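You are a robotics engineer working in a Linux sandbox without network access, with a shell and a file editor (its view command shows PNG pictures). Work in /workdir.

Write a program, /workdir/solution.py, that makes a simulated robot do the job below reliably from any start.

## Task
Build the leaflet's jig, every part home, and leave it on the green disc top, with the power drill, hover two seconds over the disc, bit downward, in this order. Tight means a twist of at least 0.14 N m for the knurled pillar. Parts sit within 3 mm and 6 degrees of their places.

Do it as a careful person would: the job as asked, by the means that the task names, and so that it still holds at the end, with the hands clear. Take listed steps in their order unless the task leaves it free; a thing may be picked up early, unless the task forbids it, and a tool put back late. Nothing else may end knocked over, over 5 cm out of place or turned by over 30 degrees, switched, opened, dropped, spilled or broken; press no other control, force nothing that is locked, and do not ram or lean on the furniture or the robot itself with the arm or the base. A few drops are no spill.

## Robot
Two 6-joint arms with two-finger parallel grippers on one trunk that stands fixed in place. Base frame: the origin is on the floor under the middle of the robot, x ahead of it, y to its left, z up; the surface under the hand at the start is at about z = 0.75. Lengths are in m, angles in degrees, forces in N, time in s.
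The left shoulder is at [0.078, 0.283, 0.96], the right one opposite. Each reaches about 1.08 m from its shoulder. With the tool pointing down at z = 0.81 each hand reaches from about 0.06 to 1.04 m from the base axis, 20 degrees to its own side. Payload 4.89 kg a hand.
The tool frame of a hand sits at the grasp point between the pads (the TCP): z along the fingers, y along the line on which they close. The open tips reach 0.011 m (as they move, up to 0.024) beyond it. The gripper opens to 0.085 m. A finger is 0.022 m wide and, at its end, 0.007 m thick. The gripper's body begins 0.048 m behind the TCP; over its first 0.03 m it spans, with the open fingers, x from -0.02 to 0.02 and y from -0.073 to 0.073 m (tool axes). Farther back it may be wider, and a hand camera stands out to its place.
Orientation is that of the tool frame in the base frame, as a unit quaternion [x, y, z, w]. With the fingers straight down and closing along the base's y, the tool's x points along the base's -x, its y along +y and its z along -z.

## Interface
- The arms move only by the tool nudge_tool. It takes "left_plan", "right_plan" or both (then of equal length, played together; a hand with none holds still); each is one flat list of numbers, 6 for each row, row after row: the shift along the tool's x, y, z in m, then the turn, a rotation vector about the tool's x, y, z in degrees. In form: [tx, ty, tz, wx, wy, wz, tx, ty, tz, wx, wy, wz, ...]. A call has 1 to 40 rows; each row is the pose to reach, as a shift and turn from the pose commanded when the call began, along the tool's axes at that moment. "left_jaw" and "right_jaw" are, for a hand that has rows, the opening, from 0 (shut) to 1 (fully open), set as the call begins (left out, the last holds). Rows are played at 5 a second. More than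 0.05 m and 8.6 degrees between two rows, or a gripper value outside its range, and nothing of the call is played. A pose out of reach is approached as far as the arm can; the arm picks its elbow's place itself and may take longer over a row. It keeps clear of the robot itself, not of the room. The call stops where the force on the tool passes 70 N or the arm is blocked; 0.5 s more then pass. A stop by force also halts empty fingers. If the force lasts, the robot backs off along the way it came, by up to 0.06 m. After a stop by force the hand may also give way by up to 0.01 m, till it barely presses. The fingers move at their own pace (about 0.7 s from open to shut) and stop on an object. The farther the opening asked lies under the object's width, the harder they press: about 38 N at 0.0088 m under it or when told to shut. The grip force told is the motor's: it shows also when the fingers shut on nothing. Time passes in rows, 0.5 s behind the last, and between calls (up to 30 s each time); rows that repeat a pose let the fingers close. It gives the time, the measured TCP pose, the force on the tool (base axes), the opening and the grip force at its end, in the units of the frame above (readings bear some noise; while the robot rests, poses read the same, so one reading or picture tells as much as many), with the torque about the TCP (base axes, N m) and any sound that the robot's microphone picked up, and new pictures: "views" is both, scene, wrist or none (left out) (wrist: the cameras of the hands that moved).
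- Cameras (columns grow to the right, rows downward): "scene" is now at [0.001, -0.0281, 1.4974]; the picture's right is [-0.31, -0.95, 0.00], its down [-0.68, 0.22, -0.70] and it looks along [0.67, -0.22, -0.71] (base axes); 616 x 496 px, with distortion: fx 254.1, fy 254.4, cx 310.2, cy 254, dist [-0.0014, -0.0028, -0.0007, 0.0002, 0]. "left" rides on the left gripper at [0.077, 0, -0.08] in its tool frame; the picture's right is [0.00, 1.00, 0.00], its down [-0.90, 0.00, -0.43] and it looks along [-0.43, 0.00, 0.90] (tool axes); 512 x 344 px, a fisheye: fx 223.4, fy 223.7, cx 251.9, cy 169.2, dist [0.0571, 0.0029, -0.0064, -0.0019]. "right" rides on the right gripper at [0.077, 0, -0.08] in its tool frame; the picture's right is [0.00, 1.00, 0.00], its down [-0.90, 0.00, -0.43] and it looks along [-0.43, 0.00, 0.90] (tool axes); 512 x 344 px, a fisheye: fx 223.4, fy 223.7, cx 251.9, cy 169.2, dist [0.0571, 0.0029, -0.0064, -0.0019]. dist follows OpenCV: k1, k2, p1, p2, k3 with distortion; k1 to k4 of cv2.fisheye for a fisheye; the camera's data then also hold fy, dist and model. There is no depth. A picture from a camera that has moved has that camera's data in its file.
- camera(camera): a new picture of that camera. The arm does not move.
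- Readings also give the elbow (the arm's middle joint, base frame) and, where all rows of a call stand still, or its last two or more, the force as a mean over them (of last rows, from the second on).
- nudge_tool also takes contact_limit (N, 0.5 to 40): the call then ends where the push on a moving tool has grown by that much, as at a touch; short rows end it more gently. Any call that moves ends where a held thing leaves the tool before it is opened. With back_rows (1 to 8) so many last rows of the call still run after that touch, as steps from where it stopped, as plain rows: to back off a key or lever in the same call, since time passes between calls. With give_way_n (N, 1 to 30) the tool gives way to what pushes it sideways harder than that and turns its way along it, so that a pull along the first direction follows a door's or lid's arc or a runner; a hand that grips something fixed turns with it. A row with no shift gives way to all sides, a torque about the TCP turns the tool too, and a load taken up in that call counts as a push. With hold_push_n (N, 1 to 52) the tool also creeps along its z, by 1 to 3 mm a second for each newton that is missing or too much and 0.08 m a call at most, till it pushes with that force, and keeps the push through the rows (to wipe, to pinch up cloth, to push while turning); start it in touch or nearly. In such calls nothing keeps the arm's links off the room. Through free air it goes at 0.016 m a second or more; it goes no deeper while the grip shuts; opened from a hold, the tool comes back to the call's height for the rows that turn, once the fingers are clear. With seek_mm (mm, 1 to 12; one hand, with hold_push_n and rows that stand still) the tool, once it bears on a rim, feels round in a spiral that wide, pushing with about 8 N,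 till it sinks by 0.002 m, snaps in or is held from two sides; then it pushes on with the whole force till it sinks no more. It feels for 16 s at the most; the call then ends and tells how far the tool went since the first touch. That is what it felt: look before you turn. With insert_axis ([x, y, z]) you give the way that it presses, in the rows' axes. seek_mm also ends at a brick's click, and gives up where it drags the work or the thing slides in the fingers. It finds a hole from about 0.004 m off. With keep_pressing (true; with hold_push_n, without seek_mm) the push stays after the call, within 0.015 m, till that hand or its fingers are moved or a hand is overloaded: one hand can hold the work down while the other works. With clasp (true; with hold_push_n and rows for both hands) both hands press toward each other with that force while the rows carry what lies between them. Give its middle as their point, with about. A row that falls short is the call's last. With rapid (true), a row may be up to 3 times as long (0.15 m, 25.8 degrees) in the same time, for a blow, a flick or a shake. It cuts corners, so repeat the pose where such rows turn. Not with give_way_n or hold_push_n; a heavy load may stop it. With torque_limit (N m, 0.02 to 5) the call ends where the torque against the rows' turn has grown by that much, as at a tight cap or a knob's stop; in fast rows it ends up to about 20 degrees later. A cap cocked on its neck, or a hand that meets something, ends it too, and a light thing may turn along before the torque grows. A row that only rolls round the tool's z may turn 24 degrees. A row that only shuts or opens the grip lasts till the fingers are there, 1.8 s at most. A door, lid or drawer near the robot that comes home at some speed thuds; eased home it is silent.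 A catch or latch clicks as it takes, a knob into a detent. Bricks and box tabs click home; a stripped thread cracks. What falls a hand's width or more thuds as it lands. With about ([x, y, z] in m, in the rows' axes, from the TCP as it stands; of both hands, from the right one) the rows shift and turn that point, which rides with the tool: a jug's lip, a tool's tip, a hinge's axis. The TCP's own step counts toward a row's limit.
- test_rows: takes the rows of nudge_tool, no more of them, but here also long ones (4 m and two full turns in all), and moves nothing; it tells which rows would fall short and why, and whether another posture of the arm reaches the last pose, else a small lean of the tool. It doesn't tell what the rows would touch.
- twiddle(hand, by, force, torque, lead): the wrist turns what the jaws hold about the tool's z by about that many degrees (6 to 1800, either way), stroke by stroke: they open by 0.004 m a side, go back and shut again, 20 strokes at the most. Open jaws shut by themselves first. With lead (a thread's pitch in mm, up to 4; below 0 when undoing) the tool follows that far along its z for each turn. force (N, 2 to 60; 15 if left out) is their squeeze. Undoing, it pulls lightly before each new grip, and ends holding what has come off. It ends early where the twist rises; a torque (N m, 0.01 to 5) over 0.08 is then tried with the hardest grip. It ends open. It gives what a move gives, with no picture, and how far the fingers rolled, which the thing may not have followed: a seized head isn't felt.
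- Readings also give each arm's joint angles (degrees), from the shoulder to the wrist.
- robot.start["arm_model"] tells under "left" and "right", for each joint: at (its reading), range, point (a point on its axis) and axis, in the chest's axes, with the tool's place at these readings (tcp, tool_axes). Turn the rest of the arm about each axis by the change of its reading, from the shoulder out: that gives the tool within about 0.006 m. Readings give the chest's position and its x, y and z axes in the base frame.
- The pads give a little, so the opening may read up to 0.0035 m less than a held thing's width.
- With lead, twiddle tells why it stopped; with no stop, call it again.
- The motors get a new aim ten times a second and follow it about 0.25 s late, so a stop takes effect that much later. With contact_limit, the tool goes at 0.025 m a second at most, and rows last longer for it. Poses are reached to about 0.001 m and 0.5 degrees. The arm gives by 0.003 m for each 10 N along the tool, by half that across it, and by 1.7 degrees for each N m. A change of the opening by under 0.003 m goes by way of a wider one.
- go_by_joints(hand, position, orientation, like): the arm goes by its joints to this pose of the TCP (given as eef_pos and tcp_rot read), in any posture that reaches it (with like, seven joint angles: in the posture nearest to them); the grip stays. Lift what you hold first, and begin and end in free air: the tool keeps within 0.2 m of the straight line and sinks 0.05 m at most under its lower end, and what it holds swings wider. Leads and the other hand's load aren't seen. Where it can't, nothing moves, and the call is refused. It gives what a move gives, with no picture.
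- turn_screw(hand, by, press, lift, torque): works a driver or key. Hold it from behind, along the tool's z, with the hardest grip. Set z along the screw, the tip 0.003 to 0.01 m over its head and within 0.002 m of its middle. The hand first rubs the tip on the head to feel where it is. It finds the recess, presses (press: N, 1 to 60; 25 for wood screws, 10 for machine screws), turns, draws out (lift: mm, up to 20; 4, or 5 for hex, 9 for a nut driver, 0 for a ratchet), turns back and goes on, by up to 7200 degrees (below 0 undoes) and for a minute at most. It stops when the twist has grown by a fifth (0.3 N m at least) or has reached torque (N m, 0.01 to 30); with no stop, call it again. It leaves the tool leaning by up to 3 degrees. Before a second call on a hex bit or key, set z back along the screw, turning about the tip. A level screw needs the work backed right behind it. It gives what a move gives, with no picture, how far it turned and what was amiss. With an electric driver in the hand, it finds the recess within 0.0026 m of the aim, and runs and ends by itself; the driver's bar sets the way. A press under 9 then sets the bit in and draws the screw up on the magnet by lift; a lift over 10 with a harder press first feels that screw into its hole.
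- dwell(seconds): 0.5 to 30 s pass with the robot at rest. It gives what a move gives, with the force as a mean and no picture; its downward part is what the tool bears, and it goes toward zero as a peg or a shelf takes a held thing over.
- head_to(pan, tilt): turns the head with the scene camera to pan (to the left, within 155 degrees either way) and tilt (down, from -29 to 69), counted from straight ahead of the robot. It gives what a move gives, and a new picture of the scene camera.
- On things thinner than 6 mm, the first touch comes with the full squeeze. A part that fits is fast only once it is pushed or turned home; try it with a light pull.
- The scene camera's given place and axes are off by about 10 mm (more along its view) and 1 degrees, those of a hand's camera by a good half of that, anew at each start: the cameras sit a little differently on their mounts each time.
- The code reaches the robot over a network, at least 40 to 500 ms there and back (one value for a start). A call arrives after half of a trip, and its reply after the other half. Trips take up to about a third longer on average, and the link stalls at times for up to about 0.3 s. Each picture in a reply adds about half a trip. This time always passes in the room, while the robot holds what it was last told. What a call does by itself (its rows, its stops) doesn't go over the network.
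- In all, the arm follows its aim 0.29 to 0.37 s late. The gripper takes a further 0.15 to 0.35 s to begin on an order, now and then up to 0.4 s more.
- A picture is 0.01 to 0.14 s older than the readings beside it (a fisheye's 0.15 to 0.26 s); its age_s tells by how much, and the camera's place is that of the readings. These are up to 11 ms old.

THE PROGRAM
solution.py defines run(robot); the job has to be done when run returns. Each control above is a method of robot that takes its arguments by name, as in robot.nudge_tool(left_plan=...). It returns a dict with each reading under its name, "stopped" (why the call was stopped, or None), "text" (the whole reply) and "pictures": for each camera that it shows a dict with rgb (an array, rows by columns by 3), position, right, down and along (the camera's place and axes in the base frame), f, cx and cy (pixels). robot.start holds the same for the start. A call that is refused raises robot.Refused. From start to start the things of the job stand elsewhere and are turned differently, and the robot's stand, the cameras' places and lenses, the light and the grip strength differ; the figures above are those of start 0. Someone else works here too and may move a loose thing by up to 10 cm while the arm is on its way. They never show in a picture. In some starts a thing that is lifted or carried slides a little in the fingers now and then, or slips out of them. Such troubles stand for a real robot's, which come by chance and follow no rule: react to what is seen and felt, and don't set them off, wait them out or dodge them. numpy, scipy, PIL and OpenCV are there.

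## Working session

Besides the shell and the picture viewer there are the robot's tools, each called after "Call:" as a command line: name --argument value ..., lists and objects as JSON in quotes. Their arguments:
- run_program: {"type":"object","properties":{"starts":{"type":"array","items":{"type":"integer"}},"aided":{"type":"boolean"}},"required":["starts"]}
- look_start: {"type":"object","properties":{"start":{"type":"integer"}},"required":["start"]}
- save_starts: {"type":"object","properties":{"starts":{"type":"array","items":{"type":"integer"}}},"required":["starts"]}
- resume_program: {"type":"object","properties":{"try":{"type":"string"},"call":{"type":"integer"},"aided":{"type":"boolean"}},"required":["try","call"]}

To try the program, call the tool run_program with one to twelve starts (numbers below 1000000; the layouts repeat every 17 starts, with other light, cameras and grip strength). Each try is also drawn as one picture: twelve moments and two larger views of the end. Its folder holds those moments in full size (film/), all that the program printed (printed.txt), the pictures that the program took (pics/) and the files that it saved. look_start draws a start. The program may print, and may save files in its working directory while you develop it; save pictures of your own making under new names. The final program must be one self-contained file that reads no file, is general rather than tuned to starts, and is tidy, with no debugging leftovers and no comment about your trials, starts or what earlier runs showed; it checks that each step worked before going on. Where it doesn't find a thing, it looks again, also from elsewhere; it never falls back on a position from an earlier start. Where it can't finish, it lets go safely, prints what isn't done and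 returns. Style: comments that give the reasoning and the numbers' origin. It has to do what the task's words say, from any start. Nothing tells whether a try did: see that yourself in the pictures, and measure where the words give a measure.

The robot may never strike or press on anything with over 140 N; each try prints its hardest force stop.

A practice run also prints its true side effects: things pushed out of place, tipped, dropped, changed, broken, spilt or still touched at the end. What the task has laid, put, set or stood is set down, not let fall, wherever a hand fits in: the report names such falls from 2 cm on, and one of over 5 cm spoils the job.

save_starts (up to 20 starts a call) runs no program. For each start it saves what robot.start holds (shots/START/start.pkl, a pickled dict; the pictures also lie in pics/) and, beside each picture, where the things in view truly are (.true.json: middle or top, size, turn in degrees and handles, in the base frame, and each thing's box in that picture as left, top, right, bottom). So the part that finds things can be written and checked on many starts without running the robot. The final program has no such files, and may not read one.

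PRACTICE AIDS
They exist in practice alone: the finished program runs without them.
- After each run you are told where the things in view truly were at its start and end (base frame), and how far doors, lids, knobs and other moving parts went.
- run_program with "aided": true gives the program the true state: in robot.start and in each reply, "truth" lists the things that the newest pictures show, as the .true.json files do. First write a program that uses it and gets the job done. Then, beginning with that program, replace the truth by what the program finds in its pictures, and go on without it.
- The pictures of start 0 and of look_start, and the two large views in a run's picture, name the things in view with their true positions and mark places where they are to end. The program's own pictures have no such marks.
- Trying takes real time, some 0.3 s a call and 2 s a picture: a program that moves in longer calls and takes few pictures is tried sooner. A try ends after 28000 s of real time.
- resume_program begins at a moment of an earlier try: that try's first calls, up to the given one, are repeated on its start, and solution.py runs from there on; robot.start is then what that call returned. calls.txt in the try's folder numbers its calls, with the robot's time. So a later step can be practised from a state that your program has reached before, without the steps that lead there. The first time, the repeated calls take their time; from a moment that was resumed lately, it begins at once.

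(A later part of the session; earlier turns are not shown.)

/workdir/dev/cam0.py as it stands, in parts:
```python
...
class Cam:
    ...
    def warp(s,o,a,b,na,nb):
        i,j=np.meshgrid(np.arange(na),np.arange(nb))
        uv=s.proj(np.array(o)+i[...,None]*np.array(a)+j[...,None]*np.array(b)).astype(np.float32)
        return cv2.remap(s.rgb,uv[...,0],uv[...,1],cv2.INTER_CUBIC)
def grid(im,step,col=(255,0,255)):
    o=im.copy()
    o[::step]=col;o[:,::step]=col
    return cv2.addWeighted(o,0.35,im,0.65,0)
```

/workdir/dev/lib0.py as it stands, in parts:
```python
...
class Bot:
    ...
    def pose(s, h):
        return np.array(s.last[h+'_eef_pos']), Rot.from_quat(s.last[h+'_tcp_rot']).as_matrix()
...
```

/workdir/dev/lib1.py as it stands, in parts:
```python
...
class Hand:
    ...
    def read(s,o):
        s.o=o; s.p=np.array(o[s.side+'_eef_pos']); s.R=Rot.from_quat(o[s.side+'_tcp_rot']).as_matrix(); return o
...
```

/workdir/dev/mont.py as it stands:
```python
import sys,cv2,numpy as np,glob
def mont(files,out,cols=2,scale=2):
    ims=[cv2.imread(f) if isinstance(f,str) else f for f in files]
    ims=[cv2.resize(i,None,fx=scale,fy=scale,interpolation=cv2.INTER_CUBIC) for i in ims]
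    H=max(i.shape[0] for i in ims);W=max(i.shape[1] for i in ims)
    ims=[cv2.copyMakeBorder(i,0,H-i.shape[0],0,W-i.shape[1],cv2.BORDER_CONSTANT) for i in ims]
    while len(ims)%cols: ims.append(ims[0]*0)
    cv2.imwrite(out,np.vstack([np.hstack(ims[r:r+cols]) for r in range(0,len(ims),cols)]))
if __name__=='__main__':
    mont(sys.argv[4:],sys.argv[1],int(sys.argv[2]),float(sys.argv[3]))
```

Call:
run_program --starts '[17,19,20,22,23,25]' --aided true

```text
start 17: the program ran to its end; ended at 45 s after 31 calls; force stops 0; side effects: none; picture: runs/008_start17/film.png
truly, at the start (base frame, m): green disc top top [0.735, -0.425, 0.997], turned -1.0 degrees; jig base middle [0.715, 0.26, 0.777], turned -90.0 degrees; jig bridge middle [0.632, 0.26, 0.776], turned -90.0 degrees; knurled pillar middle [0.555, 0.355, 0.78], turned 0.0 degrees; drill bush middle [0.521, 0.032, 0.762], turned 64.0 degrees; knurled pillar middle [0.463, 0.342, 0.771], turned 148.0 degrees; drill bush middle [0.448, 0.207, 0.762], turned -125.0 degrees; power drill middle [0.861, 0.141, 0.888], turned 173.0 degrees; round green disc middle [0.736, -0.425, 0.888], turned -1.0 degrees
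truly, at the end (base frame, m): green disc top top [0.735, -0.425, 0.997], turned -1.0 degrees; jig base middle [0.715, 0.26, 0.777], turned -90.0 degrees; jig bridge middle [0.632, 0.26, 0.776], turned -90.0 degrees; knurled pillar middle [0.555, 0.355, 0.78], turned 0.0 degrees; drill bush middle [0.521, 0.032, 0.762], turned 64.0 degrees; knurled pillar middle [0.463, 0.342, 0.771], turned 148.0 degrees; drill bush middle [0.448, 0.207, 0.762], turned -125.0 degrees; power drill middle [0.861, 0.141, 0.888], turned 173.0 degrees; round green disc middle [0.736, -0.425, 0.888], turned -1.0 degrees; jig board middle [0.64, 0.26, 0.76], turned -90.0 degrees; drill chuck middle [0.738, 0.156, 0.948], turned to 0.0 degrees (shut 0.0, open 360.0); drill torque collar middle [0.775, 0.152, 0.948], turned to 240.0 degrees (shut 0.0, open 240.0); battery release button middle [0.784, 0.15, 0.787], turned to -0.0 degrees (shut 0.0, open 12.0); drill trigger middle [0.83, 0.145, 0.897], slid to -0.0 (shut 0.0, open 0.009); drill speed switch middle [0.845, 0.143, 0.982], slid to 0.0 (shut 0.0, open 0.012)
truly, parts that move: drill chuck turns from 0 (shut) to 360 (open) degrees: 0 at the start, 0 to 0 on the way, 0 at the end; drill torque collar turns from 0 (shut) to 240 (open) degrees: 240 at the start, 240 to 240 on the way, 240 at the end; drill speed switch slides from 0 (shut) to 12 (open) mm: 0 at the start, 0 to 0 on the way, 0 at the end; drill trigger slides from 0 (shut) to 9 (open) mm: -0 at the start, -0 to -0 on the way, -0 at the end; battery release button turns from 0 (shut) to 12 (open) degrees: -0 at the start, -0 to -0 on the way, -0 at the end; drill direction switch slides from -5 (shut) to 5 (open) mm: 5 at the start, 5 to 5 on the way, 5 at the end
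time_s: 44.3
left_eef_pos: [0.4508, 0.3023, 0.9966]
left_tcp_rot: [0.0, 1.0, 0.0, 0.002]
left_wrist_force: [-0.5, -0.5, -0.2]
left_ft_torque: [0.01, 0.0, -0.02]
left_width: 0.0511
left_grasp_force: 0.1
left_joint angles: [-2.4, -11.1, 0.0, 121.8, 110.9, 90.0, -2.3]
left_elbow: [-0.0226, 0.4078, 1.3753]
right_eef_pos: [0.579, -0.4994, 1.2478]
right_tcp_rot: [-0.087, 0.992, 0.008, 0.086]
right_wrist_force: [-0.1, 0.0, -0.1]
right_ft_torque: [-0.04, 0.06, -0.02]
right_width: 0.0851
right_grasp_force: 0.0
right_joint angles: [-26.4, -1.9, 0.0, 79.0, 85.0, 84.1, -35.9]
right_elbow: [0.048, -0.4082, 1.385]
left joints allow a turn about the tool's z of: [170.0, -170.0]
chest position: [0.0, 0.0, 0.9601]
chest axes: [[1.0, 0.0001, 0.0], [-0.0001, 1.0, 0.0], [0.0, 0.0, 1.0]]
head pan, tilt: [-19.1, 46.5]

start 19: the program ran to its end; ended at 49 s after 31 calls; force stops 0; side effects: none; picture: runs/008_start19/film.png
truly, at the start (base frame, m): green disc top top [0.824, -0.497, 0.997], turned 1.0 degrees; jig base middle [0.815, 0.21, 0.777], turned -90.0 degrees; jig bridge middle [0.732, 0.21, 0.776], turned -90.0 degrees; knurled pillar middle [0.655, 0.305, 0.78], turned 0.0 degrees; drill bush middle [0.558, 0.302, 0.762], turned -72.0 degrees; knurled pillar middle [0.588, 0.068, 0.771], turned -81.0 degrees; drill bush middle [0.655, 0.115, 0.77], turned 0.0 degrees; power drill middle [1.003, 0.042, 0.888], turned 157.0 degrees; round green disc middle [0.824, -0.497, 0.888], turned 1.0 degrees
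truly, at the end (base frame, m): green disc top top [0.824, -0.497, 0.997], turned 1.0 degrees; jig base middle [0.815, 0.21, 0.777], turned -90.0 degrees; jig bridge middle [0.732, 0.21, 0.776], turned -90.0 degrees; knurled pillar middle [0.655, 0.305, 0.78], turned 0.0 degrees; drill bush middle [0.558, 0.302, 0.762], turned -72.0 degrees; knurled pillar middle [0.588, 0.068, 0.771], turned -81.0 degrees; drill bush middle [0.655, 0.115, 0.77], turned 0.0 degrees; power drill middle [1.003, 0.042, 0.888], turned 157.0 degrees; round green disc middle [0.824, -0.497, 0.888], turned 1.0 degrees; jig board middle [0.74, 0.21, 0.76], turned -90.0 degrees
truly, parts that move: drill chuck turns from 0 (shut) to 360 (open) degrees: 0 at the start, 0 to 0 on the way, 0 at the end; drill torque collar turns from 0 (shut) to 240 (open) degrees: 240 at the start, 240 to 240 on the way, 240 at the end; drill speed switch slides from 0 (shut) to 12 (open) mm: 0 at the start, 0 to 0 on the way, 0 at the end; drill trigger slides from 0 (shut) to 9 (open) mm: -0 at the start, -0 to -0 on the way, -0 at the end; battery release button turns from 0 (shut) to 12 (open) degrees: -0 at the start, -0 to -0 on the way, -0 at the end; drill direction switch slides from -5 (shut) to 5 (open) mm: 5 at the start, 5 to 5 on the way, 5 at the end
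time_s: 47.9
left_eef_pos: [0.451, 0.3016, 1.0014]
left_tcp_rot: [-0.002, 1.0, 0.0, 0.002]
left_wrist_force: [-0.1, 0.5, -0.8]
left_ft_torque: [0.02, 0.0, -0.02]
left_width: 0.0511
left_grasp_force: 0.1
left_joint angles: [-2.3, -11.3, 0.0, 121.2, 110.1, 90.0, -2.1]
left_elbow: [-0.0233, 0.4099, 1.3767]
right_eef_pos: [0.5811, -0.4981, 1.2501]
right_tcp_rot: [-0.084, 0.993, 0.007, 0.086]
right_wrist_force: [0.3, 0.6, 0.4]
right_ft_torque: [0.01, -0.02, 0.0]
right_width: 0.085
right_grasp_force: 0.0
right_joint angles: [-26.0, -1.6, 0.0, 78.4, 84.9, 84.2, -35.4]
right_elbow: [0.0494, -0.4097, 1.3867]
left joints allow a turn about the tool's z of: [170.0, -170.0]
chest position: [-0.0002, 0.0001, 0.96]
chest axes: [[1.0, 0.0001, 0.0], [-0.0001, 1.0, 0.0], [0.0, 0.0, 1.0]]
head pan, tilt: [-21.3, 47.7]

start 20: the program ran to its end; ended at 38 s after 31 calls; force stops 0; side effects: none; picture: runs/008_start20/film.png
truly, at the start (base frame, m): green disc top top [0.754, -0.404, 0.997], turned 2.0 degrees; jig base middle [0.765, 0.26, 0.777], turned -90.0 degrees; jig bridge middle [0.682, 0.26, 0.776], turned -90.0 degrees; knurled pillar middle [0.526, 0.236, 0.771], turned -79.0 degrees; drill bush middle [0.605, 0.225, 0.77], turned 0.0 degrees; knurled pillar middle [0.505, 0.09, 0.771], turned 124.0 degrees; drill bush middle [0.516, 0.313, 0.762], turned 115.0 degrees; power drill middle [0.851, 0.038, 0.888], turned 151.0 degrees; round green disc middle [0.755, -0.404, 0.888], turned 2.0 degrees
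truly, at the end (base frame, m): green disc top top [0.754, -0.404, 0.997], turned 2.0 degrees; jig base middle [0.765, 0.26, 0.777], turned -90.0 degrees; jig bridge middle [0.682, 0.26, 0.776], turned -90.0 degrees; knurled pillar middle [0.526, 0.236, 0.771], turned -79.0 degrees; drill bush middle [0.605, 0.225, 0.77], turned 0.0 degrees; knurled pillar middle [0.505, 0.09, 0.771], turned 124.0 degrees; drill bush middle [0.516, 0.313, 0.762], turned 115.0 degrees; power drill middle [0.851, 0.038, 0.888], turned 151.0 degrees; round green disc middle [0.755, -0.404, 0.888], turned 2.0 degrees; jig board middle [0.69, 0.26, 0.76], turned -90.0 degrees; drill chuck middle [0.743, 0.099, 0.948], turned to 0.0 degrees (shut 0.0, open 360.0); drill torque collar middle [0.775, 0.08, 0.948], turned to 240.0 degrees (shut 0.0, open 240.0)
truly, parts that move: drill chuck turns from 0 (shut) to 360 (open) degrees: 0 at the start, 0 to 0 on the way, 0 at the end; drill torque collar turns from 0 (shut) to 240 (open) degrees: 240 at the start, 240 to 240 on the way, 240 at the end; drill speed switch slides from 0 (shut) to 12 (open) mm: 0 at the start, 0 to 0 on the way, 0 at the end; drill trigger slides from 0 (shut) to 9 (open) mm: -0 at the start, -0 to -0 on the way, -0 at the end; battery release button turns from 0 (shut) to 12 (open) degrees: -0 at the start, -0 to -0 on the way, -0 at the end; drill direction switch slides from -5 (shut) to 5 (open) mm: 5 at the start, 5 to 5 on the way, 5 at the end
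time_s: 37.3
left_eef_pos: [0.4482, 0.3006, 0.9986]
left_tcp_rot: [0.0, 1.0, 0.001, 0.001]
left_wrist_force: [0.5, -0.7, 0.0]
left_ft_torque: [0.01, -0.01, 0.01]
left_width: 0.0513
left_grasp_force: 0.1
left_joint angles: [-2.1, -11.5, 0.0, 121.8, 110.4, 90.1, -2.1]
left_elbow: [-0.0213, 0.4093, 1.3782]
right_eef_pos: [0.5798, -0.4997, 1.2522]
right_tcp_rot: [-0.086, 0.993, 0.008, 0.085]
right_wrist_force: [0.5, 0.1, 0.1]
right_ft_torque: [0.02, 0.0, -0.01]
right_width: 0.085
right_grasp_force: 0.1
right_joint angles: [-26.3, -1.6, 0.0, 78.0, 84.4, 84.2, -35.8]
right_elbow: [0.0503, -0.4064, 1.3852]
left joints allow a turn about the tool's z of: [170.0, -170.0]
chest position: [0.0002, 0.0, 0.9601]
chest axes: [[1.0, 0.0, 0.0], [0.0, 1.0, 0.0], [0.0, 0.0, 1.0]]
head pan, tilt: [-19.0, 44.0]

start 22: the program ran to its end; ended at 48 s after 31 calls; force stops 0; side effects: none; picture: runs/008_start22/film.png
truly, at the start (base frame, m): green disc top top [0.878, -0.462, 0.997], turned 2.0 degrees; jig base middle [0.865, 0.21, 0.777], turned -90.0 degrees; jig bridge middle [0.782, 0.21, 0.776], turned -90.0 degrees; knurled pillar middle [0.596, 0.313, 0.771], turned 152.0 degrees; drill bush middle [0.636, 0.18, 0.762], turned -162.0 degrees; knurled pillar middle [0.705, 0.245, 0.78], turned 0.0 degrees; drill bush middle [0.71, 0.033, 0.762], turned 155.0 degrees; power drill middle [1.03, -0.005, 0.888], turned 148.0 degrees; round green disc middle [0.878, -0.462, 0.888], turned 2.0 degrees
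truly, at the end (base frame, m): green disc top top [0.878, -0.462, 0.997], turned 2.0 degrees; jig base middle [0.865, 0.21, 0.777], turned -90.0 degrees; jig bridge middle [0.782, 0.21, 0.776], turned -90.0 degrees; knurled pillar middle [0.596, 0.313, 0.771], turned 152.0 degrees; drill bush middle [0.636, 0.18, 0.762], turned -162.0 degrees; knurled pillar middle [0.705, 0.245, 0.78], turned 0.0 degrees; drill bush middle [0.71, 0.033, 0.762], turned 155.0 degrees; power drill middle [1.03, -0.005, 0.888], turned 148.0 degrees; round green disc middle [0.878, -0.462, 0.888], turned 2.0 degrees; jig board middle [0.79, 0.21, 0.76], turned -90.0 degrees
truly, parts that move: drill chuck turns from 0 (shut) to 360 (open) degrees: 0 at the start, 0 to 0 on the way, 0 at the end; drill torque collar turns from 0 (shut) to 240 (open) degrees: 240 at the start, 240 to 240 on the way, 240 at the end; drill speed switch slides from 0 (shut) to 12 (open) mm: 0 at the start, 0 to 0 on the way, 0 at the end; drill trigger slides from 0 (shut) to 9 (open) mm: -0 at the start, -0 to -0 on the way, -0 at the end; battery release button turns from 0 (shut) to 12 (open) degrees: -0 at the start, -0 to -0 on the way, -0 at the end; drill direction switch slides from -5 (shut) to 5 (open) mm: 5 at the start, 5 to 5 on the way, 5 at the end
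time_s: 47.0
left_eef_pos: [0.4494, 0.2993, 0.9983]
left_tcp_rot: [0.0, 1.0, -0.001, 0.001]
left_wrist_force: [0.7, -0.1, -0.4]
left_ft_torque: [0.02, 0.0, 0.0]
left_width: 0.0514
left_grasp_force: 0.0
left_joint angles: [-2.0, -11.2, 0.0, 121.6, 110.5, 89.9, -2.0]
left_elbow: [-0.0246, 0.4114, 1.3773]
right_eef_pos: [0.5787, -0.4993, 1.2488]
right_tcp_rot: [-0.088, 0.992, 0.008, 0.088]
right_wrist_force: [0.4, 0.4, -0.6]
right_ft_torque: [0.02, 0.01, 0.03]
right_width: 0.0854
right_grasp_force: 0.3
right_joint angles: [-26.4, -2.1, 0.0, 79.0, 85.1, 84.0, -36.1]
right_elbow: [0.0506, -0.409, 1.3873]
left joints allow a turn about the tool's z of: [170.0, -170.0]
chest position: [0.0, 0.0002, 0.96]
chest axes: [[1.0, 0.0001, -0.0001], [-0.0001, 1.0, 0.0], [0.0001, 0.0, 1.0]]
head pan, tilt: [-18.1, 43.1]

start 23: the program ran to its end; ended at 55 s after 38 calls; force stops 0; side effects: none; picture: runs/008_start23/film.png
truly, at the start (base frame, m): green disc top top [0.712, -0.388, 0.997], turned 0.0 degrees; jig base middle [0.715, 0.26, 0.777], turned -90.0 degrees; jig bridge middle [0.632, 0.26, 0.776], turned -90.0 degrees; knurled pillar middle [0.554, 0.035, 0.771], turned 152.0 degrees; drill bush middle [0.477, 0.119, 0.762], turned 41.0 degrees; knurled pillar middle [0.469, 0.288, 0.771], turned -160.0 degrees; drill bush middle [0.555, 0.165, 0.77], turned 0.0 degrees; power drill middle [0.806, 0.046, 0.888], turned 164.0 degrees; round green disc middle [0.713, -0.388, 0.888], turned 0.0 degrees; drill chuck middle [0.686, 0.081, 0.948], turned to 0.0 degrees (shut 0.0, open 360.0); drill torque collar middle [0.723, 0.071, 0.948], turned to 240.0 degrees (shut 0.0, open 240.0); drill speed switch middle [0.791, 0.05, 0.982], slid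 to 0.0 (shut 0.0, open 0.012)
truly, at the end (base frame, m): green disc top top [0.712, -0.388, 0.997], turned 0.0 degrees; jig base middle [0.715, 0.26, 0.777], turned -90.0 degrees; jig bridge middle [0.632, 0.26, 0.776], turned -90.0 degrees; knurled pillar middle [0.554, 0.035, 0.771], turned 152.0 degrees; drill bush middle [0.477, 0.119, 0.762], turned 41.0 degrees; knurled pillar middle [0.469, 0.288, 0.771], turned -160.0 degrees; drill bush middle [0.555, 0.165, 0.77], turned 0.0 degrees; power drill middle [0.806, 0.046, 0.888], turned 164.0 degrees; round green disc middle [0.713, -0.388, 0.888], turned 0.0 degrees; drill chuck middle [0.686, 0.081, 0.948], turned to 0.0 degrees (shut 0.0, open 360.0); drill torque collar middle [0.723, 0.071, 0.948], turned to 240.0 degrees (shut 0.0, open 240.0); drill speed switch middle [0.791, 0.05, 0.982], slid to 0.0 (shut 0.0, open 0.012); drill direction switch middle [0.795, 0.044, 0.915], slid to 0.005 (shut -0.005, open 0.005); drill trigger middle [0.776, 0.055, 0.897], slid to -0.0 (shut 0.0, open 0.009)
truly, parts that move: drill chuck turns from 0 (shut) to 360 (open) degrees: 0 at the start, 0 to 0 on the way, 0 at the end; drill torque collar turns from 0 (shut) to 240 (open) degrees: 240 at the start, 240 to 240 on the way, 240 at the end; drill speed switch slides from 0 (shut) to 12 (open) mm: 0 at the start, 0 to 0 on the way, 0 at the end; drill trigger slides from 0 (shut) to 9 (open) mm: -0 at the start, -0 to -0 on the way, -0 at the end; battery release button turns from 0 (shut) to 12 (open) degrees: -0 at the start, -0 to -0 on the way, -0 at the end; drill direction switch slides from -5 (shut) to 5 (open) mm: 5 at the start, 5 to 5 on the way, 5 at the end
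time_s: 51.4
left_eef_pos: [0.5001, 0.1511, 1.2695]
left_tcp_rot: [0.595, 0.597, -0.378, 0.382]
left_wrist_force: [-0.2, -0.3, -0.1]
left_ft_torque: [0.01, 0.01, 0.0]
left_width: 0.0853
left_grasp_force: 0.1
left_joint angles: [-11.2, -8.4, 0.0, 94.2, 63.6, 27.1, -114.7]
left_elbow: [-0.0004, 0.3999, 1.3796]
right_eef_pos: [0.4987, -0.1695, 1.0913]
right_tcp_rot: [0.708, -0.706, 0.001, 0.001]
right_wrist_force: [0.1, 0.8, -0.3]
right_ft_torque: [-0.02, -0.01, -0.01]
right_width: 0.0849
right_grasp_force: 0.0
right_joint angles: [14.4, -0.2, 0.0, 97.8, 97.6, 90.1, -75.8]
right_elbow: [0.0573, -0.4147, 1.3868]
right joints allow a turn about the tool's z of: [250.0, -100.0]
chest position: [0.0001, 0.0002, 0.9602]
chest axes: [[1.0, 0.0, 0.0], [0.0, 1.0, 0.0], [0.0, 0.0, 1.0]]
head pan, tilt: [-19.9, 46.4]

start 25: the program ran to its end; ended at 43 s after 31 calls; force stops 0; side effects: none; picture: runs/008_start25/film.png
truly, at the start (base frame, m): green disc top top [0.836, -0.462, 0.997], turned 0.0 degrees; jig base middle [0.815, 0.16, 0.777], turned -90.0 degrees; jig bridge middle [0.732, 0.16, 0.776], turned -90.0 degrees; knurled pillar middle [0.655, 0.255, 0.78], turned 0.0 degrees; drill bush middle [0.543, 0.099, 0.762], turned 2.0 degrees; knurled pillar middle [0.552, 0.145, 0.771], turned -159.0 degrees; drill bush middle [0.578, -0.082, 0.762], turned 64.0 degrees; power drill middle [1.02, -0.025, 0.888], turned 150.0 degrees; round green disc middle [0.836, -0.462, 0.888], turned 0.0 degrees
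truly, at the end (base frame, m): green disc top top [0.836, -0.462, 0.997], turned 0.0 degrees; jig base middle [0.815, 0.16, 0.777], turned -90.0 degrees; jig bridge middle [0.732, 0.16, 0.776], turned -90.0 degrees; knurled pillar middle [0.655, 0.255, 0.78], turned 0.0 degrees; drill bush middle [0.543, 0.099, 0.762], turned 2.0 degrees; knurled pillar middle [0.552, 0.145, 0.771], turned -159.0 degrees; drill bush middle [0.578, -0.082, 0.762], turned 64.0 degrees; power drill middle [1.02, -0.025, 0.888], turned 150.0 degrees; round green disc middle [0.836, -0.462, 0.888], turned 0.0 degrees; jig board middle [0.74, 0.16, 0.76], turned -90.0 degrees
truly, parts that move: drill chuck turns from 0 (shut) to 360 (open) degrees: 0 at the start, 0 to 0 on the way, 0 at the end; drill torque collar turns from 0 (shut) to 240 (open) degrees: 240 at the start, 240 to 240 on the way, 240 at the end; drill speed switch slides from 0 (shut) to 12 (open) mm: 0 at the start, 0 to 0 on the way, 0 at the end; drill trigger slides from 0 (shut) to 9 (open) mm: -0 at the start, -0 to -0 on the way, -0 at the end; battery release button turns from 0 (shut) to 12 (open) degrees: -0 at the start, -0 to -0 on the way, -0 at the end; drill direction switch slides from -5 (shut) to 5 (open) mm: 5 at the start, 5 to 5 on the way, 5 at the end
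time_s: 42.9
left_eef_pos: [0.4508, 0.3005, 1.0023]
left_tcp_rot: [0.001, 1.0, -0.001, 0.0]
left_wrist_force: [-0.7, -0.6, 0.1]
left_ft_torque: [0.02, 0.02, 0.0]
left_width: 0.0511
left_grasp_force: 0.0
left_joint angles: [-2.2, -11.3, 0.0, 121.1, 109.8, 89.9, -2.3]
left_elbow: [-0.0243, 0.4087, 1.3769]
right_eef_pos: [0.5816, -0.5012, 1.2488]
right_tcp_rot: [-0.085, 0.993, 0.009, 0.085]
right_wrist_force: [-0.5, 0.6, -0.6]
right_ft_torque: [-0.01, 0.03, 0.01]
right_width: 0.0851
right_grasp_force: 0.0
right_joint angles: [-26.4, -1.4, 0.0, 78.3, 84.7, 84.1, -35.8]
right_elbow: [0.0547, -0.412, 1.3847]
left joints allow a turn about the tool's z of: [170.0, -170.0]
chest position: [0.0, 0.0001, 0.96]
chest axes: [[1.0, 0.0001, 0.0], [-0.0001, 1.0, 0.0], [0.0, 0.0, 1.0]]
head pan, tilt: [-20.7, 43.1]
```

```bash
cd /workdir; ls runs
```

```text
002_start1
003_start0
004_start1
005_start6
006_start1
007_start1
008_start17
008_start19
008_start20
008_start22
008_start23
008_start25
```

```bash
cd /workdir; cat > /tmp/a.py <<'EOF'
import sys,pickle; sys.path.insert(0,'dev')
from cam0 import *; from mont import mont
L=pickle.load(open('runs/008_start23/log.pkl','rb'))
ims=[]
r=0.0005
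for l in L:
    if l[0]=='grip':
        c=Cam(l[2]); ims.append(grid(c.warp((0.5+0.15,-0.17,1.09+0.34),(-r,0,0),(0,0,-r),600,760),40)[...,::-1])
mont(ims,'pics/a.png',3,1)
mont([l[2]['rgb'][::-1,::-1,::-1].copy() for l in L[:12]],'pics/b.png',4,0.95)
EOF
python3 /tmp/a.py
```

```text
(no output)
```

View /workdir/pics/a.png

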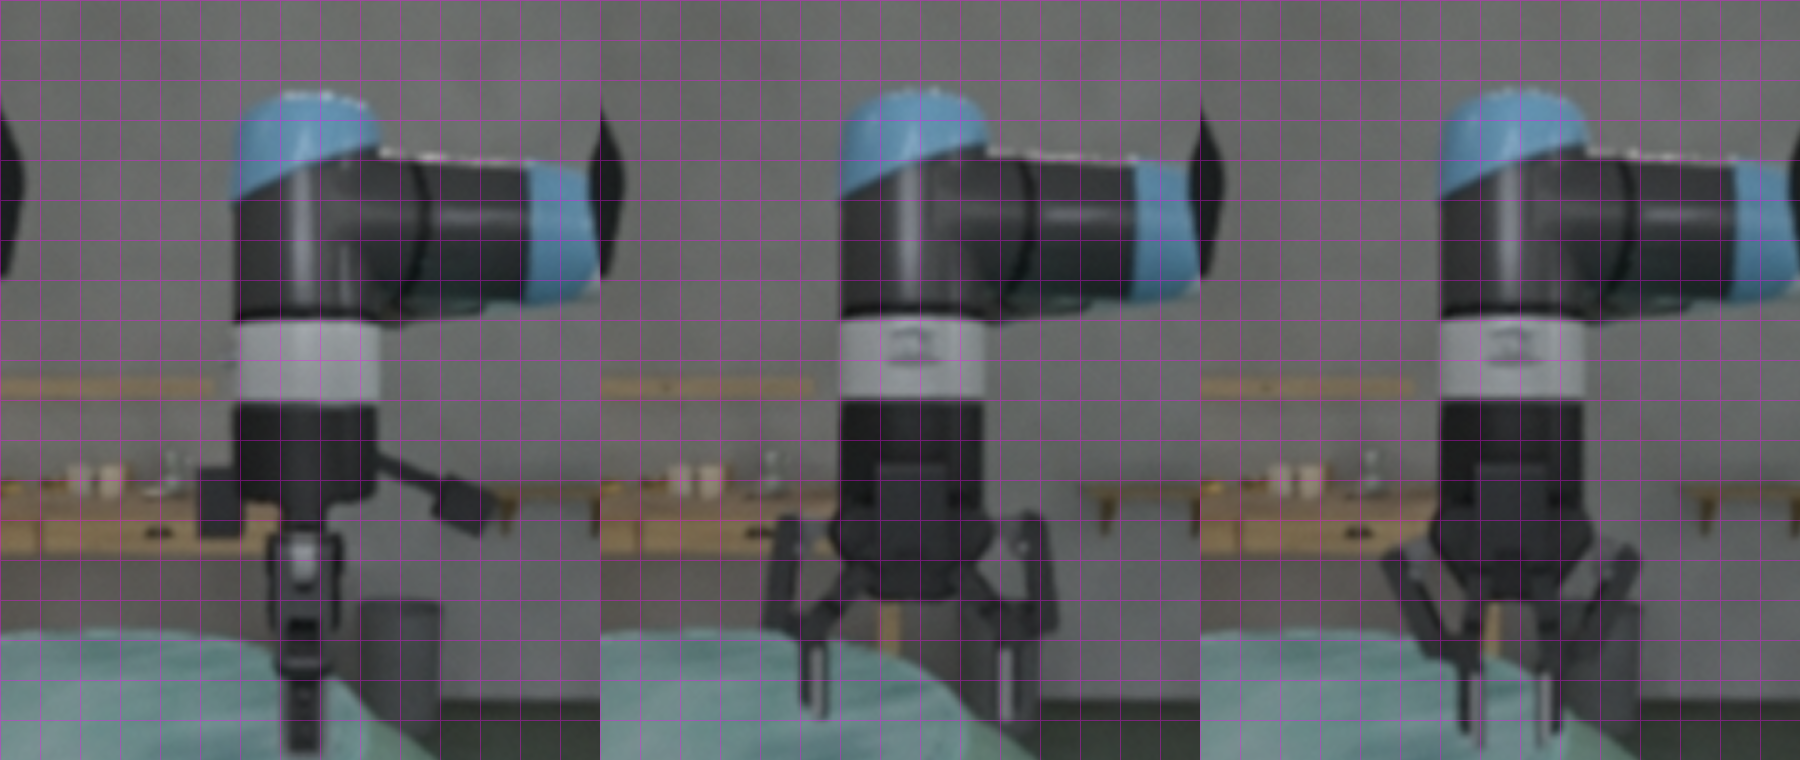

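View /workdir/pics/b.png

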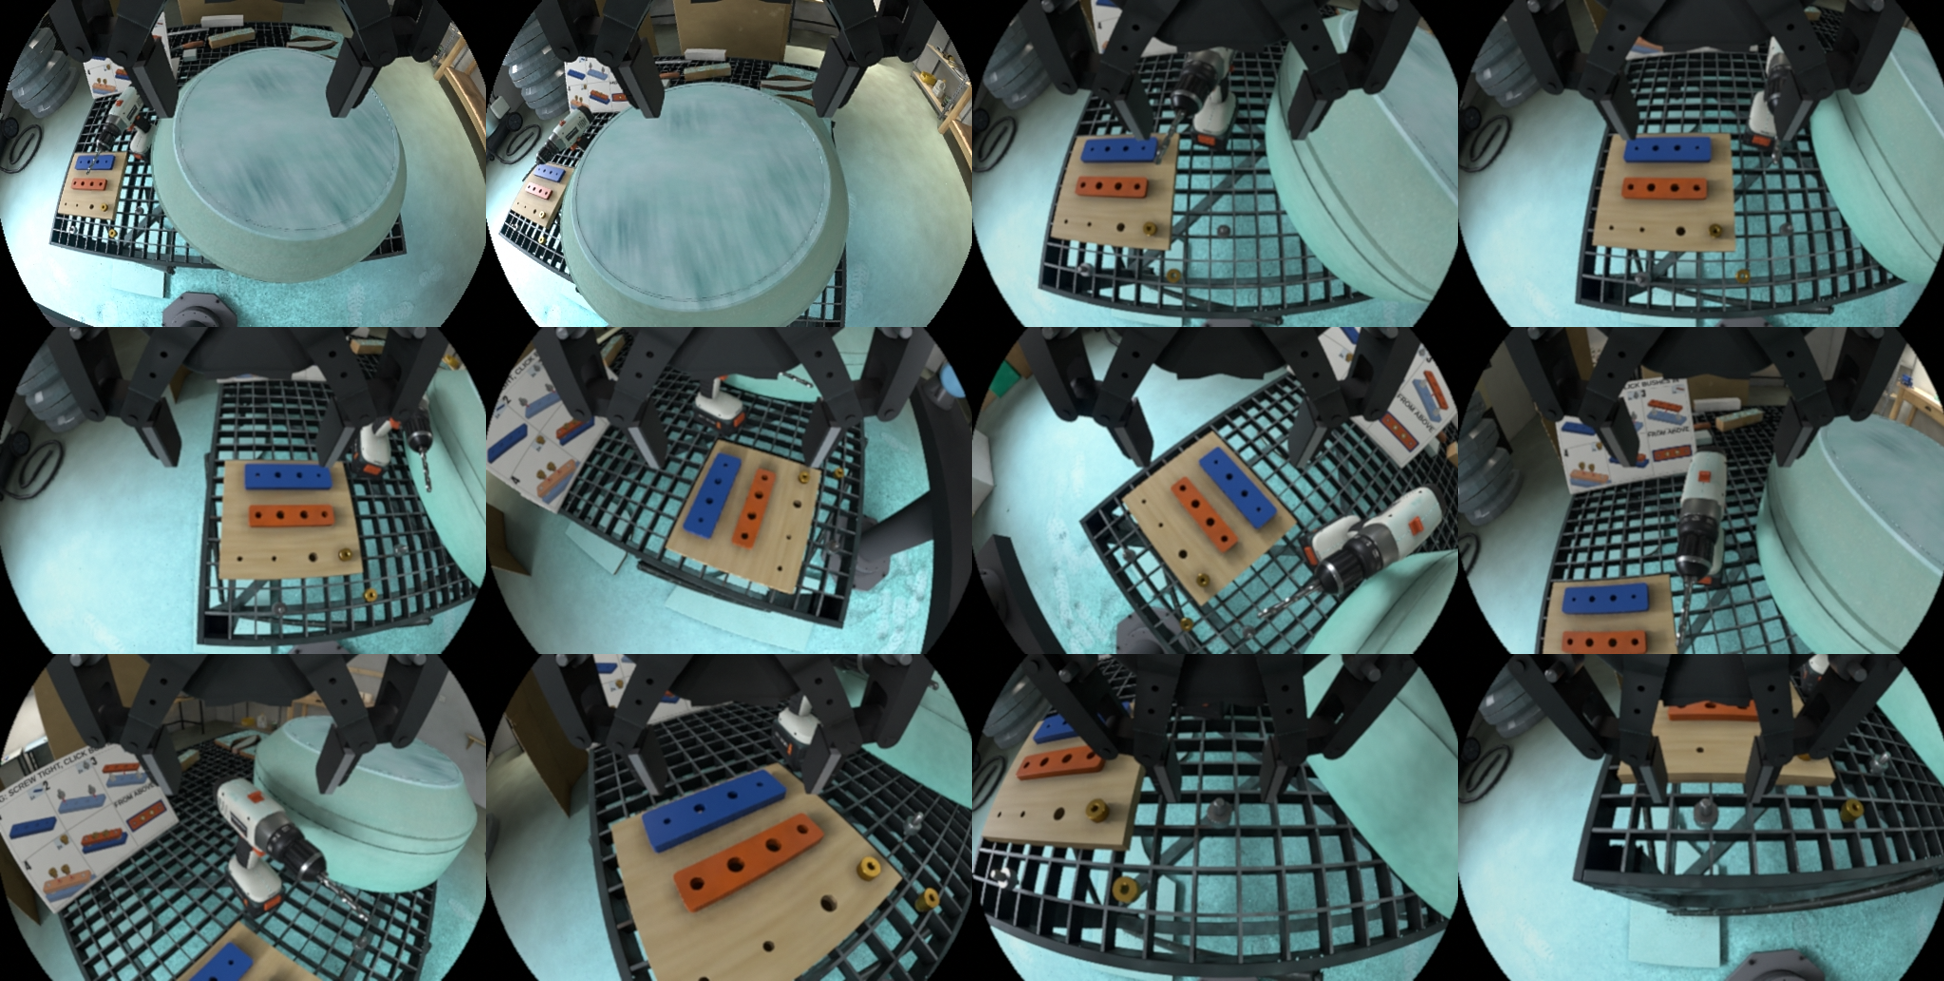

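```bash
cd /workdir; mkdir -p src; cat > src/00_head.py <<'EOF'
"""Builds the leaflet's drill jig, leaves it on the green disc and hovers the drill over the disc.

The leaflet reads "screw tight, click bushes in": (1) the blue base, (2) two knurled pillars into its
outer holes, (3) the orange bridge over their pins, (4) two brass bushes into the bridge.

The left hand builds the jig on the board, the right hand serves the disc, which lies beyond the left
arm's reach. The jig and the drill pass from one hand to the other by being set down between them.
All places come from the pictures of this run. Sizes of the things and of the gripper were measured in
calibrated hand-camera pictures. Lengths are in m, angles in degrees, forces in N.
"""
import itertools
from collections import namedtuple

import cv2
import numpy as np
from scipy import ndimage
from scipy.optimize import least_squares
from scipy.spatial.transform import Rotation

UP = np.array([0.0, 0.0, 1.0])
DOWN = np.array([[-1.0, 0, 0], [0, 1, 0], [0, 0, -1]])  # fingers down, camera on the robot's side

# Heights: the table is at 0.75 by the robot's description; every set-down still feels for its support.
TABLE_Z = 0.75
BOARD_Z = TABLE_Z + 0.02
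BOARD_SIZE = (0.26, 0.24)

# holes: (place along the plate, radius). channel: the colour channel in which the plate is bright.
Plate = namedtuple("Plate", "name length width thick holes channel")
BASE = Plate("base", 0.176, 0.054, 0.014, ((-0.062, 0.0042), (-0.022, 0.0069), (0.022, 0.0069), (0.062, 0.0042)), 2)
BRIDGE = Plate("bridge", 0.160, 0.040, 0.012, ((-0.062, 0.0064), (-0.022, 0.0081), (0.022, 0.0081), (0.062, 0.0064)), 0)

# Turned parts as stacked cylinders from the foot up: (bottom, top, radius). The second one is gripped.
Turned = namedtuple("Turned", "name steps")
PILLAR = Turned("pillar", ((0.0, 0.011, 0.004), (0.011, 0.026, 0.0125), (0.026, 0.042, 0.006)))
BUSH = Turned("bush", ((0.0, 0.012, 0.008), (0.012, 0.024, 0.012)))

# The gripper. Shut on these parts its tips reach 0.024 beyond the TCP.
OPENING = 0.085
TIPS = 0.024
CAMERA_AT = np.array([0.077, 0.0, -0.08])
CAMERA_ALONG = np.array([-0.43, 0.0, 0.903])


class Trouble(Exception):
    """A step did not work."""


def turn(axis, degrees):
    return Rotation.from_euler(axis, degrees, degrees=True).as_matrix()


def heading(degrees):
    return np.array([np.cos(np.radians(degrees)), np.sin(np.radians(degrees)), 0.0])


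def bearing(v):
    return float(np.degrees(np.arctan2(v[1], v[0])))


def wrap(degrees, period=360.0):
    return (degrees + period / 2) % period - period / 2


def at(place, z):
    return np.array([place[0], place[1], z])


def apart(a, b):
    """Level distance."""
    return float(np.hypot(a[0] - b[0], a[1] - b[1]))


def tool(yaw=0.0, lean=0.0):
    """Tool axes: fingers down, leant by `lean` toward the heading `yaw`, the camera on the side behind."""
    return turn("z", yaw) @ turn("y", -lean) @ DOWN


def looking_at(target, distance, axes):
    """The tool pose that has `target` in the middle of the hand camera's picture."""
    return np.asarray(target) - axes @ (CAMERA_AT + CAMERA_ALONG * distance), axes


EOF
cat > src/10_view.py <<'EOF'
# ---------------------------------------------------------------- pictures

class View:
    """A picture with its camera. `mount` corrects the told camera pose: a shift and a turn in its own axes."""

    def __init__(self, picture, mount=np.zeros(6), width=OPENING):
        self.picture, self.width = picture, width
        self.rgb = picture["rgb"]
        u, _, v = np.linalg.svd(np.array([picture["right"], picture["down"], picture["along"]], float).T)
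        self.told = np.array(picture["position"], float), u @ v
        self.focal = np.array([picture["f"], picture.get("fy", picture["f"])])
        self.middle = np.array([picture["cx"], picture["cy"]])
        self.fisheye = picture.get("model") == "fisheye"
        self.dist = picture["dist"]
        self._free = None
        self.correct(mount)

    def correct(self, mount):
        place, axes = self.told
        self.place = place + axes @ mount[:3]
        self.axes = axes @ Rotation.from_rotvec(mount[3:6]).as_matrix()
        return self

    def _bend(self, angle):
        k, a2 = self.dist, angle * angle
        return 1 + a2 * (k[0] + a2 * (k[1] + a2 * (k[2] + a2 * k[3])))

    def _pixels(self, local):
        off = np.hypot(local[..., 0], local[..., 1]) + 1e-12
        if self.fisheye:
            angle = np.minimum(np.arctan2(off, local[..., 2]), 1.6)
            scale = angle * self._bend(angle) / off
        else:  # the scene camera's distortion is about a pixel, and it serves only for the first rough look
            scale = 1 / np.maximum(local[..., 2], 1e-3)
        return local[..., :2] * scale[..., None] * self.focal + self.middle

    def project(self, points):
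        return self._pixels((np.asarray(points) - self.place) @ self.axes)

    def ray(self, pixel):
        xy = (np.asarray(pixel, float) - self.middle) / self.focal
        off = np.linalg.norm(xy) + 1e-12
        angle = np.arctan(off)
        if self.fisheye:
            for _ in range(8):
                angle = off / self._bend(angle)
        return self.axes @ np.append(xy / off * np.sin(angle), np.cos(angle))

    def free(self):
        """Mask of the pixels that show the room, not the own fingers or the lens's dark rim."""
        if self._free is None:
            mask = np.ones(self.rgb.shape[:2], np.uint8)
            if self.fisheye:
                mask[:] = 0
                cv2.circle(mask, tuple(int(v) for v in self.middle), int(1.12 * self.focal[0]), 1, -1)
                tip, half = TIPS + 0.001 - 0.013 * (self.width / OPENING) ** 2, self.width / 2
                boxes = [((-0.02, 0.02), (-0.075, 0.075), (-0.09, -0.046))]
                for side in (-1, 1):
                    boxes.append(((-0.012, 0.012), (side * (half - 0.001), side * (half + 0.015)), (-0.03, tip)))
                    boxes.append(((-0.02, 0.02), (side * (half - 0.004), side * (half + 0.034)), (-0.06, tip - 0.036)))
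                axes = np.array([[0, 1, 0], np.cross(CAMERA_ALONG, [0, 1, 0]), CAMERA_ALONG]).T
                shift = (self.place - self.told[0]) @ self.told[1]
                for box in boxes:
                    corners = self._pixels((np.array(list(itertools.product(*box))) - CAMERA_AT) @ axes - shift)
                    cv2.fillConvexPoly(mask, cv2.convexHull(corners.astype(np.int32)), 0)
            self._free = mask
        return self._free

    def sample(self, points=None, pixels=None):
        """Colours at an array (rows, columns) of points or pixels, and whether each is in sight."""
        pixels = (self.project(points) if pixels is None else pixels).astype(np.float32)
        colour = cv2.remap(self.rgb.astype(np.float32), pixels[..., 0], pixels[..., 1], cv2.INTER_LINEAR)
        return colour, cv2.remap(self.free(), pixels[..., 0], pixels[..., 1], cv2.INTER_NEAREST) > 0


def level_grid(middle, half, z, step):
    """Points of a level rectangle: x down the rows, y along the columns."""
    xs, ys = (middle[i] + np.arange(-half[i], half[i] + step / 2, step) for i in (0, 1))
    x, y = np.meshgrid(xs, ys, indexing="ij")
    return np.stack([x, y, np.full_like(x, z)], -1)


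def is_colour(name, rgb):
    """Ratios of the channels, so that brightness drops out; the limits leave room for a colour cast."""
    r, g, b = (rgb[..., i].astype(np.float32) + 4 for i in range(3))
    if name == "base":
        return (b > 1.3 * g) & (b > 1.7 * r) & (b > 45)
    if name == "bridge":  # the drill's switches have this orange too
        return (r > 1.5 * g) & (r > 2.1 * b) & (r > 60)
    if name == "bush":
        return (g > 1.9 * b) & (r > 1.9 * b) & (r < 1.55 * g) & (r > 0.85 * g) & (g > 30)
    return (r > 1.04 * g) & (r < 1.5 * g) & (g > 1.1 * b) & (g < 1.9 * b) & (r > 60)  # the board's wood


def rectangles(view, colour, grid):
    """Patches of a colour as rectangles in the grid's plane: (middle, yaw of the long side, length, width)."""
    rgb, seen = view.sample(grid)
    mask = (is_colour(colour, rgb) & seen).astype(np.uint8)
    step = grid[1, 0, 0] - grid[0, 0, 0]
    found = []
    for outline in cv2.findContours(mask, cv2.RETR_EXTERNAL, cv2.CHAIN_APPROX_SIMPLE)[0]:
        corners = cv2.boxPoints(cv2.minAreaRect(outline))[:, ::-1] * step + grid[0, 0, :2]
        short, long = sorted((corners[1] - corners[0], corners[2] - corners[1]), key=np.linalg.norm)
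        found.append((at(corners.mean(0), grid[0, 0, 2]), bearing(long),
                      np.linalg.norm(long) + step, np.linalg.norm(short) + step))
    return found


# ---------------------------------------------------------------- the two plates

Pose = namedtuple("Pose", "place yaw")  # of a plate: the middle of its top face and the heading of its length


def spot_plate(view, plate, top, near=(0.7, 0.1), half=(0.4, 0.55)):
    """The patch whose size fits the plate best, or None. Its side faces widen it by up to its thickness."""
    best, least = None, 1.0
    for middle, yaw, length, width in rectangles(view, plate.name, level_grid(near, half, top - plate.thick / 3, 0.002)):
        miss = max(abs(length - plate.length - 0.004) / 0.03, abs(width - plate.width - 0.006) / 0.022)
        if miss < least:
            best, least = Pose(at(middle, top), yaw), miss
    return best


def plate_outline(plate):
    """Points on the top face's edges and holes, their normals out of the material, and which lie on holes."""
    rows = []
    for side in (-1, 1):  # the last 0.01 of each side is rounded
        rows += [(u, side * plate.width / 2, 0, side, 0) for u in np.linspace(-1, 1, 31) * (plate.length / 2 - 0.01)]
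        rows += [(side * plate.length / 2, v, side, 0, 0) for v in np.linspace(-1, 1, 13) * (plate.width / 2 - 0.009)]
    for u, radius in plate.holes:
        rows += [(u + radius * c, radius * s, -c, -s, 1) for c, s, _ in map(heading, range(0, 360, 20))]
    rows = np.array(rows)
    flat = np.zeros((len(rows), 1))
    return np.hstack([rows[:, :2], flat]), np.hstack([rows[:, 2:4], flat]), rows[:, 4] > 0


def plate_edges(view, plate, pose, reach):
    """Seeks the outline up to `reach` pixels from where it should be.

    Returns the found points in the plate's frame, their pixels, their pixel normals, and which lie on holes.
    """
    local, normals, on_hole = plate_outline(plate)
    axes = turn("z", pose.yaw)
    normals = normals @ axes.T
    # Where a side face shows, the plate's colour ends at that face's lower edge.
    facing = ((view.place - pose.place - local @ axes.T) * normals).sum(1) > 0
    local[facing & ~on_hole, 2] = -plate.thick
    points = local @ axes.T + pose.place
    pixels = view.project(points)
    across = (view.project(points + 1e-4 * np.cross(UP, normals)) - pixels) @ np.array([[0, -1], [1, 0]])
    across *= np.sign(((view.project(points + 1e-4 * normals) - pixels) * across).sum(1))[:, None]
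    across /= np.linalg.norm(across, axis=1, keepdims=True) + 1e-12
    steps = np.arange(-reach - 2, reach + 2.01, 0.25)
    rgb, seen = view.sample(pixels=pixels[:, None] + across[:, None] * steps[:, None])
    # A hole is dark in the plate's bright channel; the board is brighter than the plate in the other two.
    own = rgb[..., plate.channel]
    signal = np.where(on_hole[:, None], -own, (rgb.sum(-1) - own) / 2)
    slope = ndimage.gaussian_filter1d(signal, 2.5, axis=1, order=1) * 4
    rows = np.arange(len(local))
    peak = slope[:, 8:-8].argmax(1) + 8
    before, top, after = (slope[rows, peak + i] for i in (-1, 0, 1))
    offset = steps[peak] + 0.125 * (before - after) / np.minimum(before - 2 * top + after, -1e-6)
    good = (top > 5) & (abs(offset) < reach - 0.3) & seen.all(1) & is_colour(plate.name, rgb[rows, peak - 8])
    return local[good], (pixels + across * offset[:, None])[good], across[good], on_hole[good]


def fit_plates(views, poses, mount=None, free_height=False):
    """Fits the plates' poses ({plate: pose}) to their edges in all views, and with `mount` the camera's too.

    Returns the poses, the mount and the share of the outlines that was found within half a pixel.
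    """
    plates = list(poses)
    start = np.concatenate([np.append(poses[p].place, poses[p].yaw) for p in plates] + [[0.0]]
                           + ([] if mount is None else [mount]))
    x, count = start.copy(), 4 * len(plates)

    def misses(x):
        if mount is not None:
            for view in views:
                view.correct(x[count + 1:])
        out = []
        for view, i, (local, pixels, across, on_hole) in edges:
            points = local @ turn("z", x[4 * i + 3]).T + x[4 * i:4 * i + 3]
            # x[count]: blur and glare make the bright board grow into the plates by a fraction of a pixel.
            out.append(((view.project(points) - pixels) * across).sum(1) + x[count] * ~on_hole)
        return np.concatenate(out)

    def cost(x):
        priors = [(x[2:count:4] - start[2:count:4]) / (0.01 if free_height else 0.0001), [x[count] / 0.3],
                  x[count + 1:] / 0.02]
        return np.concatenate([misses(x)] + priors)

    for reach in (8, 5, 3, 2) if mount is not None else (6, 3, 2):
        edges = [(view, i, plate_edges(view, p, Pose(x[4 * i:4 * i + 3], x[4 * i + 3]), reach))
                 for view in views for i, p in enumerate(plates)]
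        for _ in range(4):  # Gauss-Newton; Cauchy weights drop the edges that belong to something else
            now = cost(x)
            weight = np.ones(len(now))
            n = len(now) - len(plates) - len(x) + count
            weight[:n] = 1 / np.hypot(1, now[:n] / max(0.3, reach / 5))
            jacobian = np.stack([(cost(x + d) - now) / 1e-6 for d in np.eye(len(x)) * 1e-6], 1)
            x = x - np.linalg.lstsq(jacobian * weight[:, None], now * weight, rcond=None)[0]
    share = (abs(misses(x)) < 0.5).sum() / (len(edges) * len(plate_outline(BASE)[0]))
    return {p: Pose(x[4 * i:4 * i + 3], x[4 * i + 3]) for i, p in enumerate(plates)}, x[count + 1:], share


EOF
cat > dev/data.py <<'EOF'
import sys,pickle,glob,time,os
sys.path.insert(0,'/workdir/dev')
for f in sorted(glob.glob('/workdir/src/[0-3]*.py')): exec(compile(open(f).read(),f,'exec'))
from mont import mont
np.set_printoptions(precision=4,suppress=True,linewidth=160)
def load(run):
    L=pickle.load(open(run+'/log.pkl','rb'))
    T={}
    for l in L:
        for t in l[4] or []:
            if 'centre' in t: T.setdefault(t['name'],{})[tuple(t['centre'])]=t
    T={k:list(v.values()) for k,v in T.items()}
    V=[(l[0],View(l[2],width=l[3][l[1]+'_width'] if l[1]!='scene' else 0.085)) for l in L]
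    return V,T,L
def calib(V,T,tags=('survey','plates','low'),verbose=False):
    vs=[v for t,v in V if t in tags]
    poses={}
    for p in (BASE,BRIDGE):
        for v in vs[1:]:
            q=spot_plate(v,p,BOARD_Z+p.thick)
            if q: poses[p]=q; break
    t0=time.time(); poses,mount,share=fit_plates(vs,poses,np.zeros(6),True)
    if verbose: print(mount,round(share,2),[(np.round((poses[p].place-T['jig '+p.name][0]['centre']-UP*p.thick/2)*1000,2),round(wrap(poses[p].yaw-90,180),2)) for p in poses],round(time.time()-t0,1))
    for t,v in V:
        if t not in('disc','scene'): v.correct(mount); v._free=None
    return poses,mount
EOF
cat > /tmp/a.py <<'EOF'
exec(open('dev/data.py').read())
ims=[]
for run in sorted(glob.glob('runs/008*')):
    V,T,L=load(run); calib(V,T,('survey','plates'),True); calib(V,T,verbose=True)
    row=[]
    for t in T['knurled pillar']:
        c=np.array(t['centre'])
        vs=[v for g,v in V if g=='survey']+[min([v for g,v in V if g=='knurled pillar'],key=lambda v:apart(v.place,c))]
        for v in vs:
            rgb,seen=v.sample(level_grid(c,(0.04,0.04),c[2]+0.005,0.0004)[::-1,::-1]); rgb[~seen]*=0.5
            row.append(rgb.astype(np.uint8)[...,::-1])
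    ims+=row
mont(ims,'pics/a.png',8,1)
v=V[-3][1]; im=v.rgb.copy(); im[v.free()==0,0]=160; v=V[3][1]; im2=v.rgb.copy(); im2[v.free()==0,0]=160; mont([im[...,::-1],im2[...,::-1]],'pics/b.png',2,1)
EOF
python3 /tmp/a.py
```

```text
[ 0.0011  0.0061  0.0008 -0.0173 -0.0033 -0.0044] 0.82 [(array([-1.72,  0.  ,  0.29]), np.float64(0.02)), (array([-1.91, -0.03, -0.33]), np.float64(0.03))] 1.6
[ 0.      0.0084  0.0007 -0.0118 -0.0005 -0.0045] 0.78 [(array([-1.68,  0.13,  0.5 ]), np.float64(0.05)), (array([-1.81,  0.1 ,  0.12]), np.float64(0.04))] 2.1
[ 0.0035 -0.0003 -0.0023 -0.0111  0.0055  0.0005] 0.83 [(array([-0.73, -1.16,  0.03]), np.float64(-0.13)), (array([-0.57, -1.11, -0.5 ]), np.float64(-0.12))] 1.4
[ 0.0027  0.0021 -0.0022 -0.005   0.0073  0.0004] 0.82 [(array([-0.67, -1.05, -0.28]), np.float64(-0.11)), (array([-0.5 , -0.99, -0.69]), np.float64(-0.07))] 1.3
[ 0.0047 -0.0046  0.007  -0.0041  0.0019  0.0086] 0.85 [(array([-0.96,  1.17, -1.94]), np.float64(0.01)), (array([-0.85,  1.21, -2.32]), np.float64(0.03))] 2.0
[ 0.0046 -0.0029  0.0052 -0.0014  0.0022  0.0086] 0.83 [(array([-0.82,  1.35, -0.66]), np.float64(0.01)), (array([-0.83,  1.4 , -0.79]), np.float64(0.01))] 1.4
[ 0.0014 -0.0068 -0.0048 -0.015   0.0022  0.0018] 0.81 [(array([-0.28,  0.78, -3.03]), np.float64(0.02)), (array([-0.29,  0.66, -3.3 ]), np.float64(0.03))] 2.3
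[-0.0001 -0.0051 -0.0063 -0.0122  0.006   0.0017] 0.81 [(array([-0.21,  1.05, -1.69]), np.float64(0.04)), (array([-0.25,  0.94, -1.81]), np.float64(0.07))] 2.5
[ 0.0014  0.0004 -0.0105 -0.0257  0.0062 -0.0004] 0.74 [(array([ 0.53,  0.66, -1.13]), np.float64(-0.06)), (array([ 0.32,  0.6 , -2.02]), np.float64(-0.11))] 2.2
[-0.0004  0.004  -0.011  -0.0178  0.0107 -0.0003] 0.74 [(array([ 0.57,  0.87, -0.56]), np.float64(-0.03)), (array([ 0.44,  0.79, -0.98]), np.float64(-0.01))] 2.9
[ 0.0013 -0.002  -0.0023 -0.0051  0.0013 -0.0045] 0.84 [(array([1.61, 0.2 , 1.69]), np.float64(-0.06)), (array([1.52, 0.17, 1.15]), np.float64(-0.01))] 0.9
[ 0.0005  0.0011 -0.0025  0.0026  0.0032 -0.0045] 0.82 [(array([1.71, 0.29, 1.36]), np.float64(-0.04)), (array([1.61, 0.38, 1.17]), np.float64(-0.0))] 1.5
```

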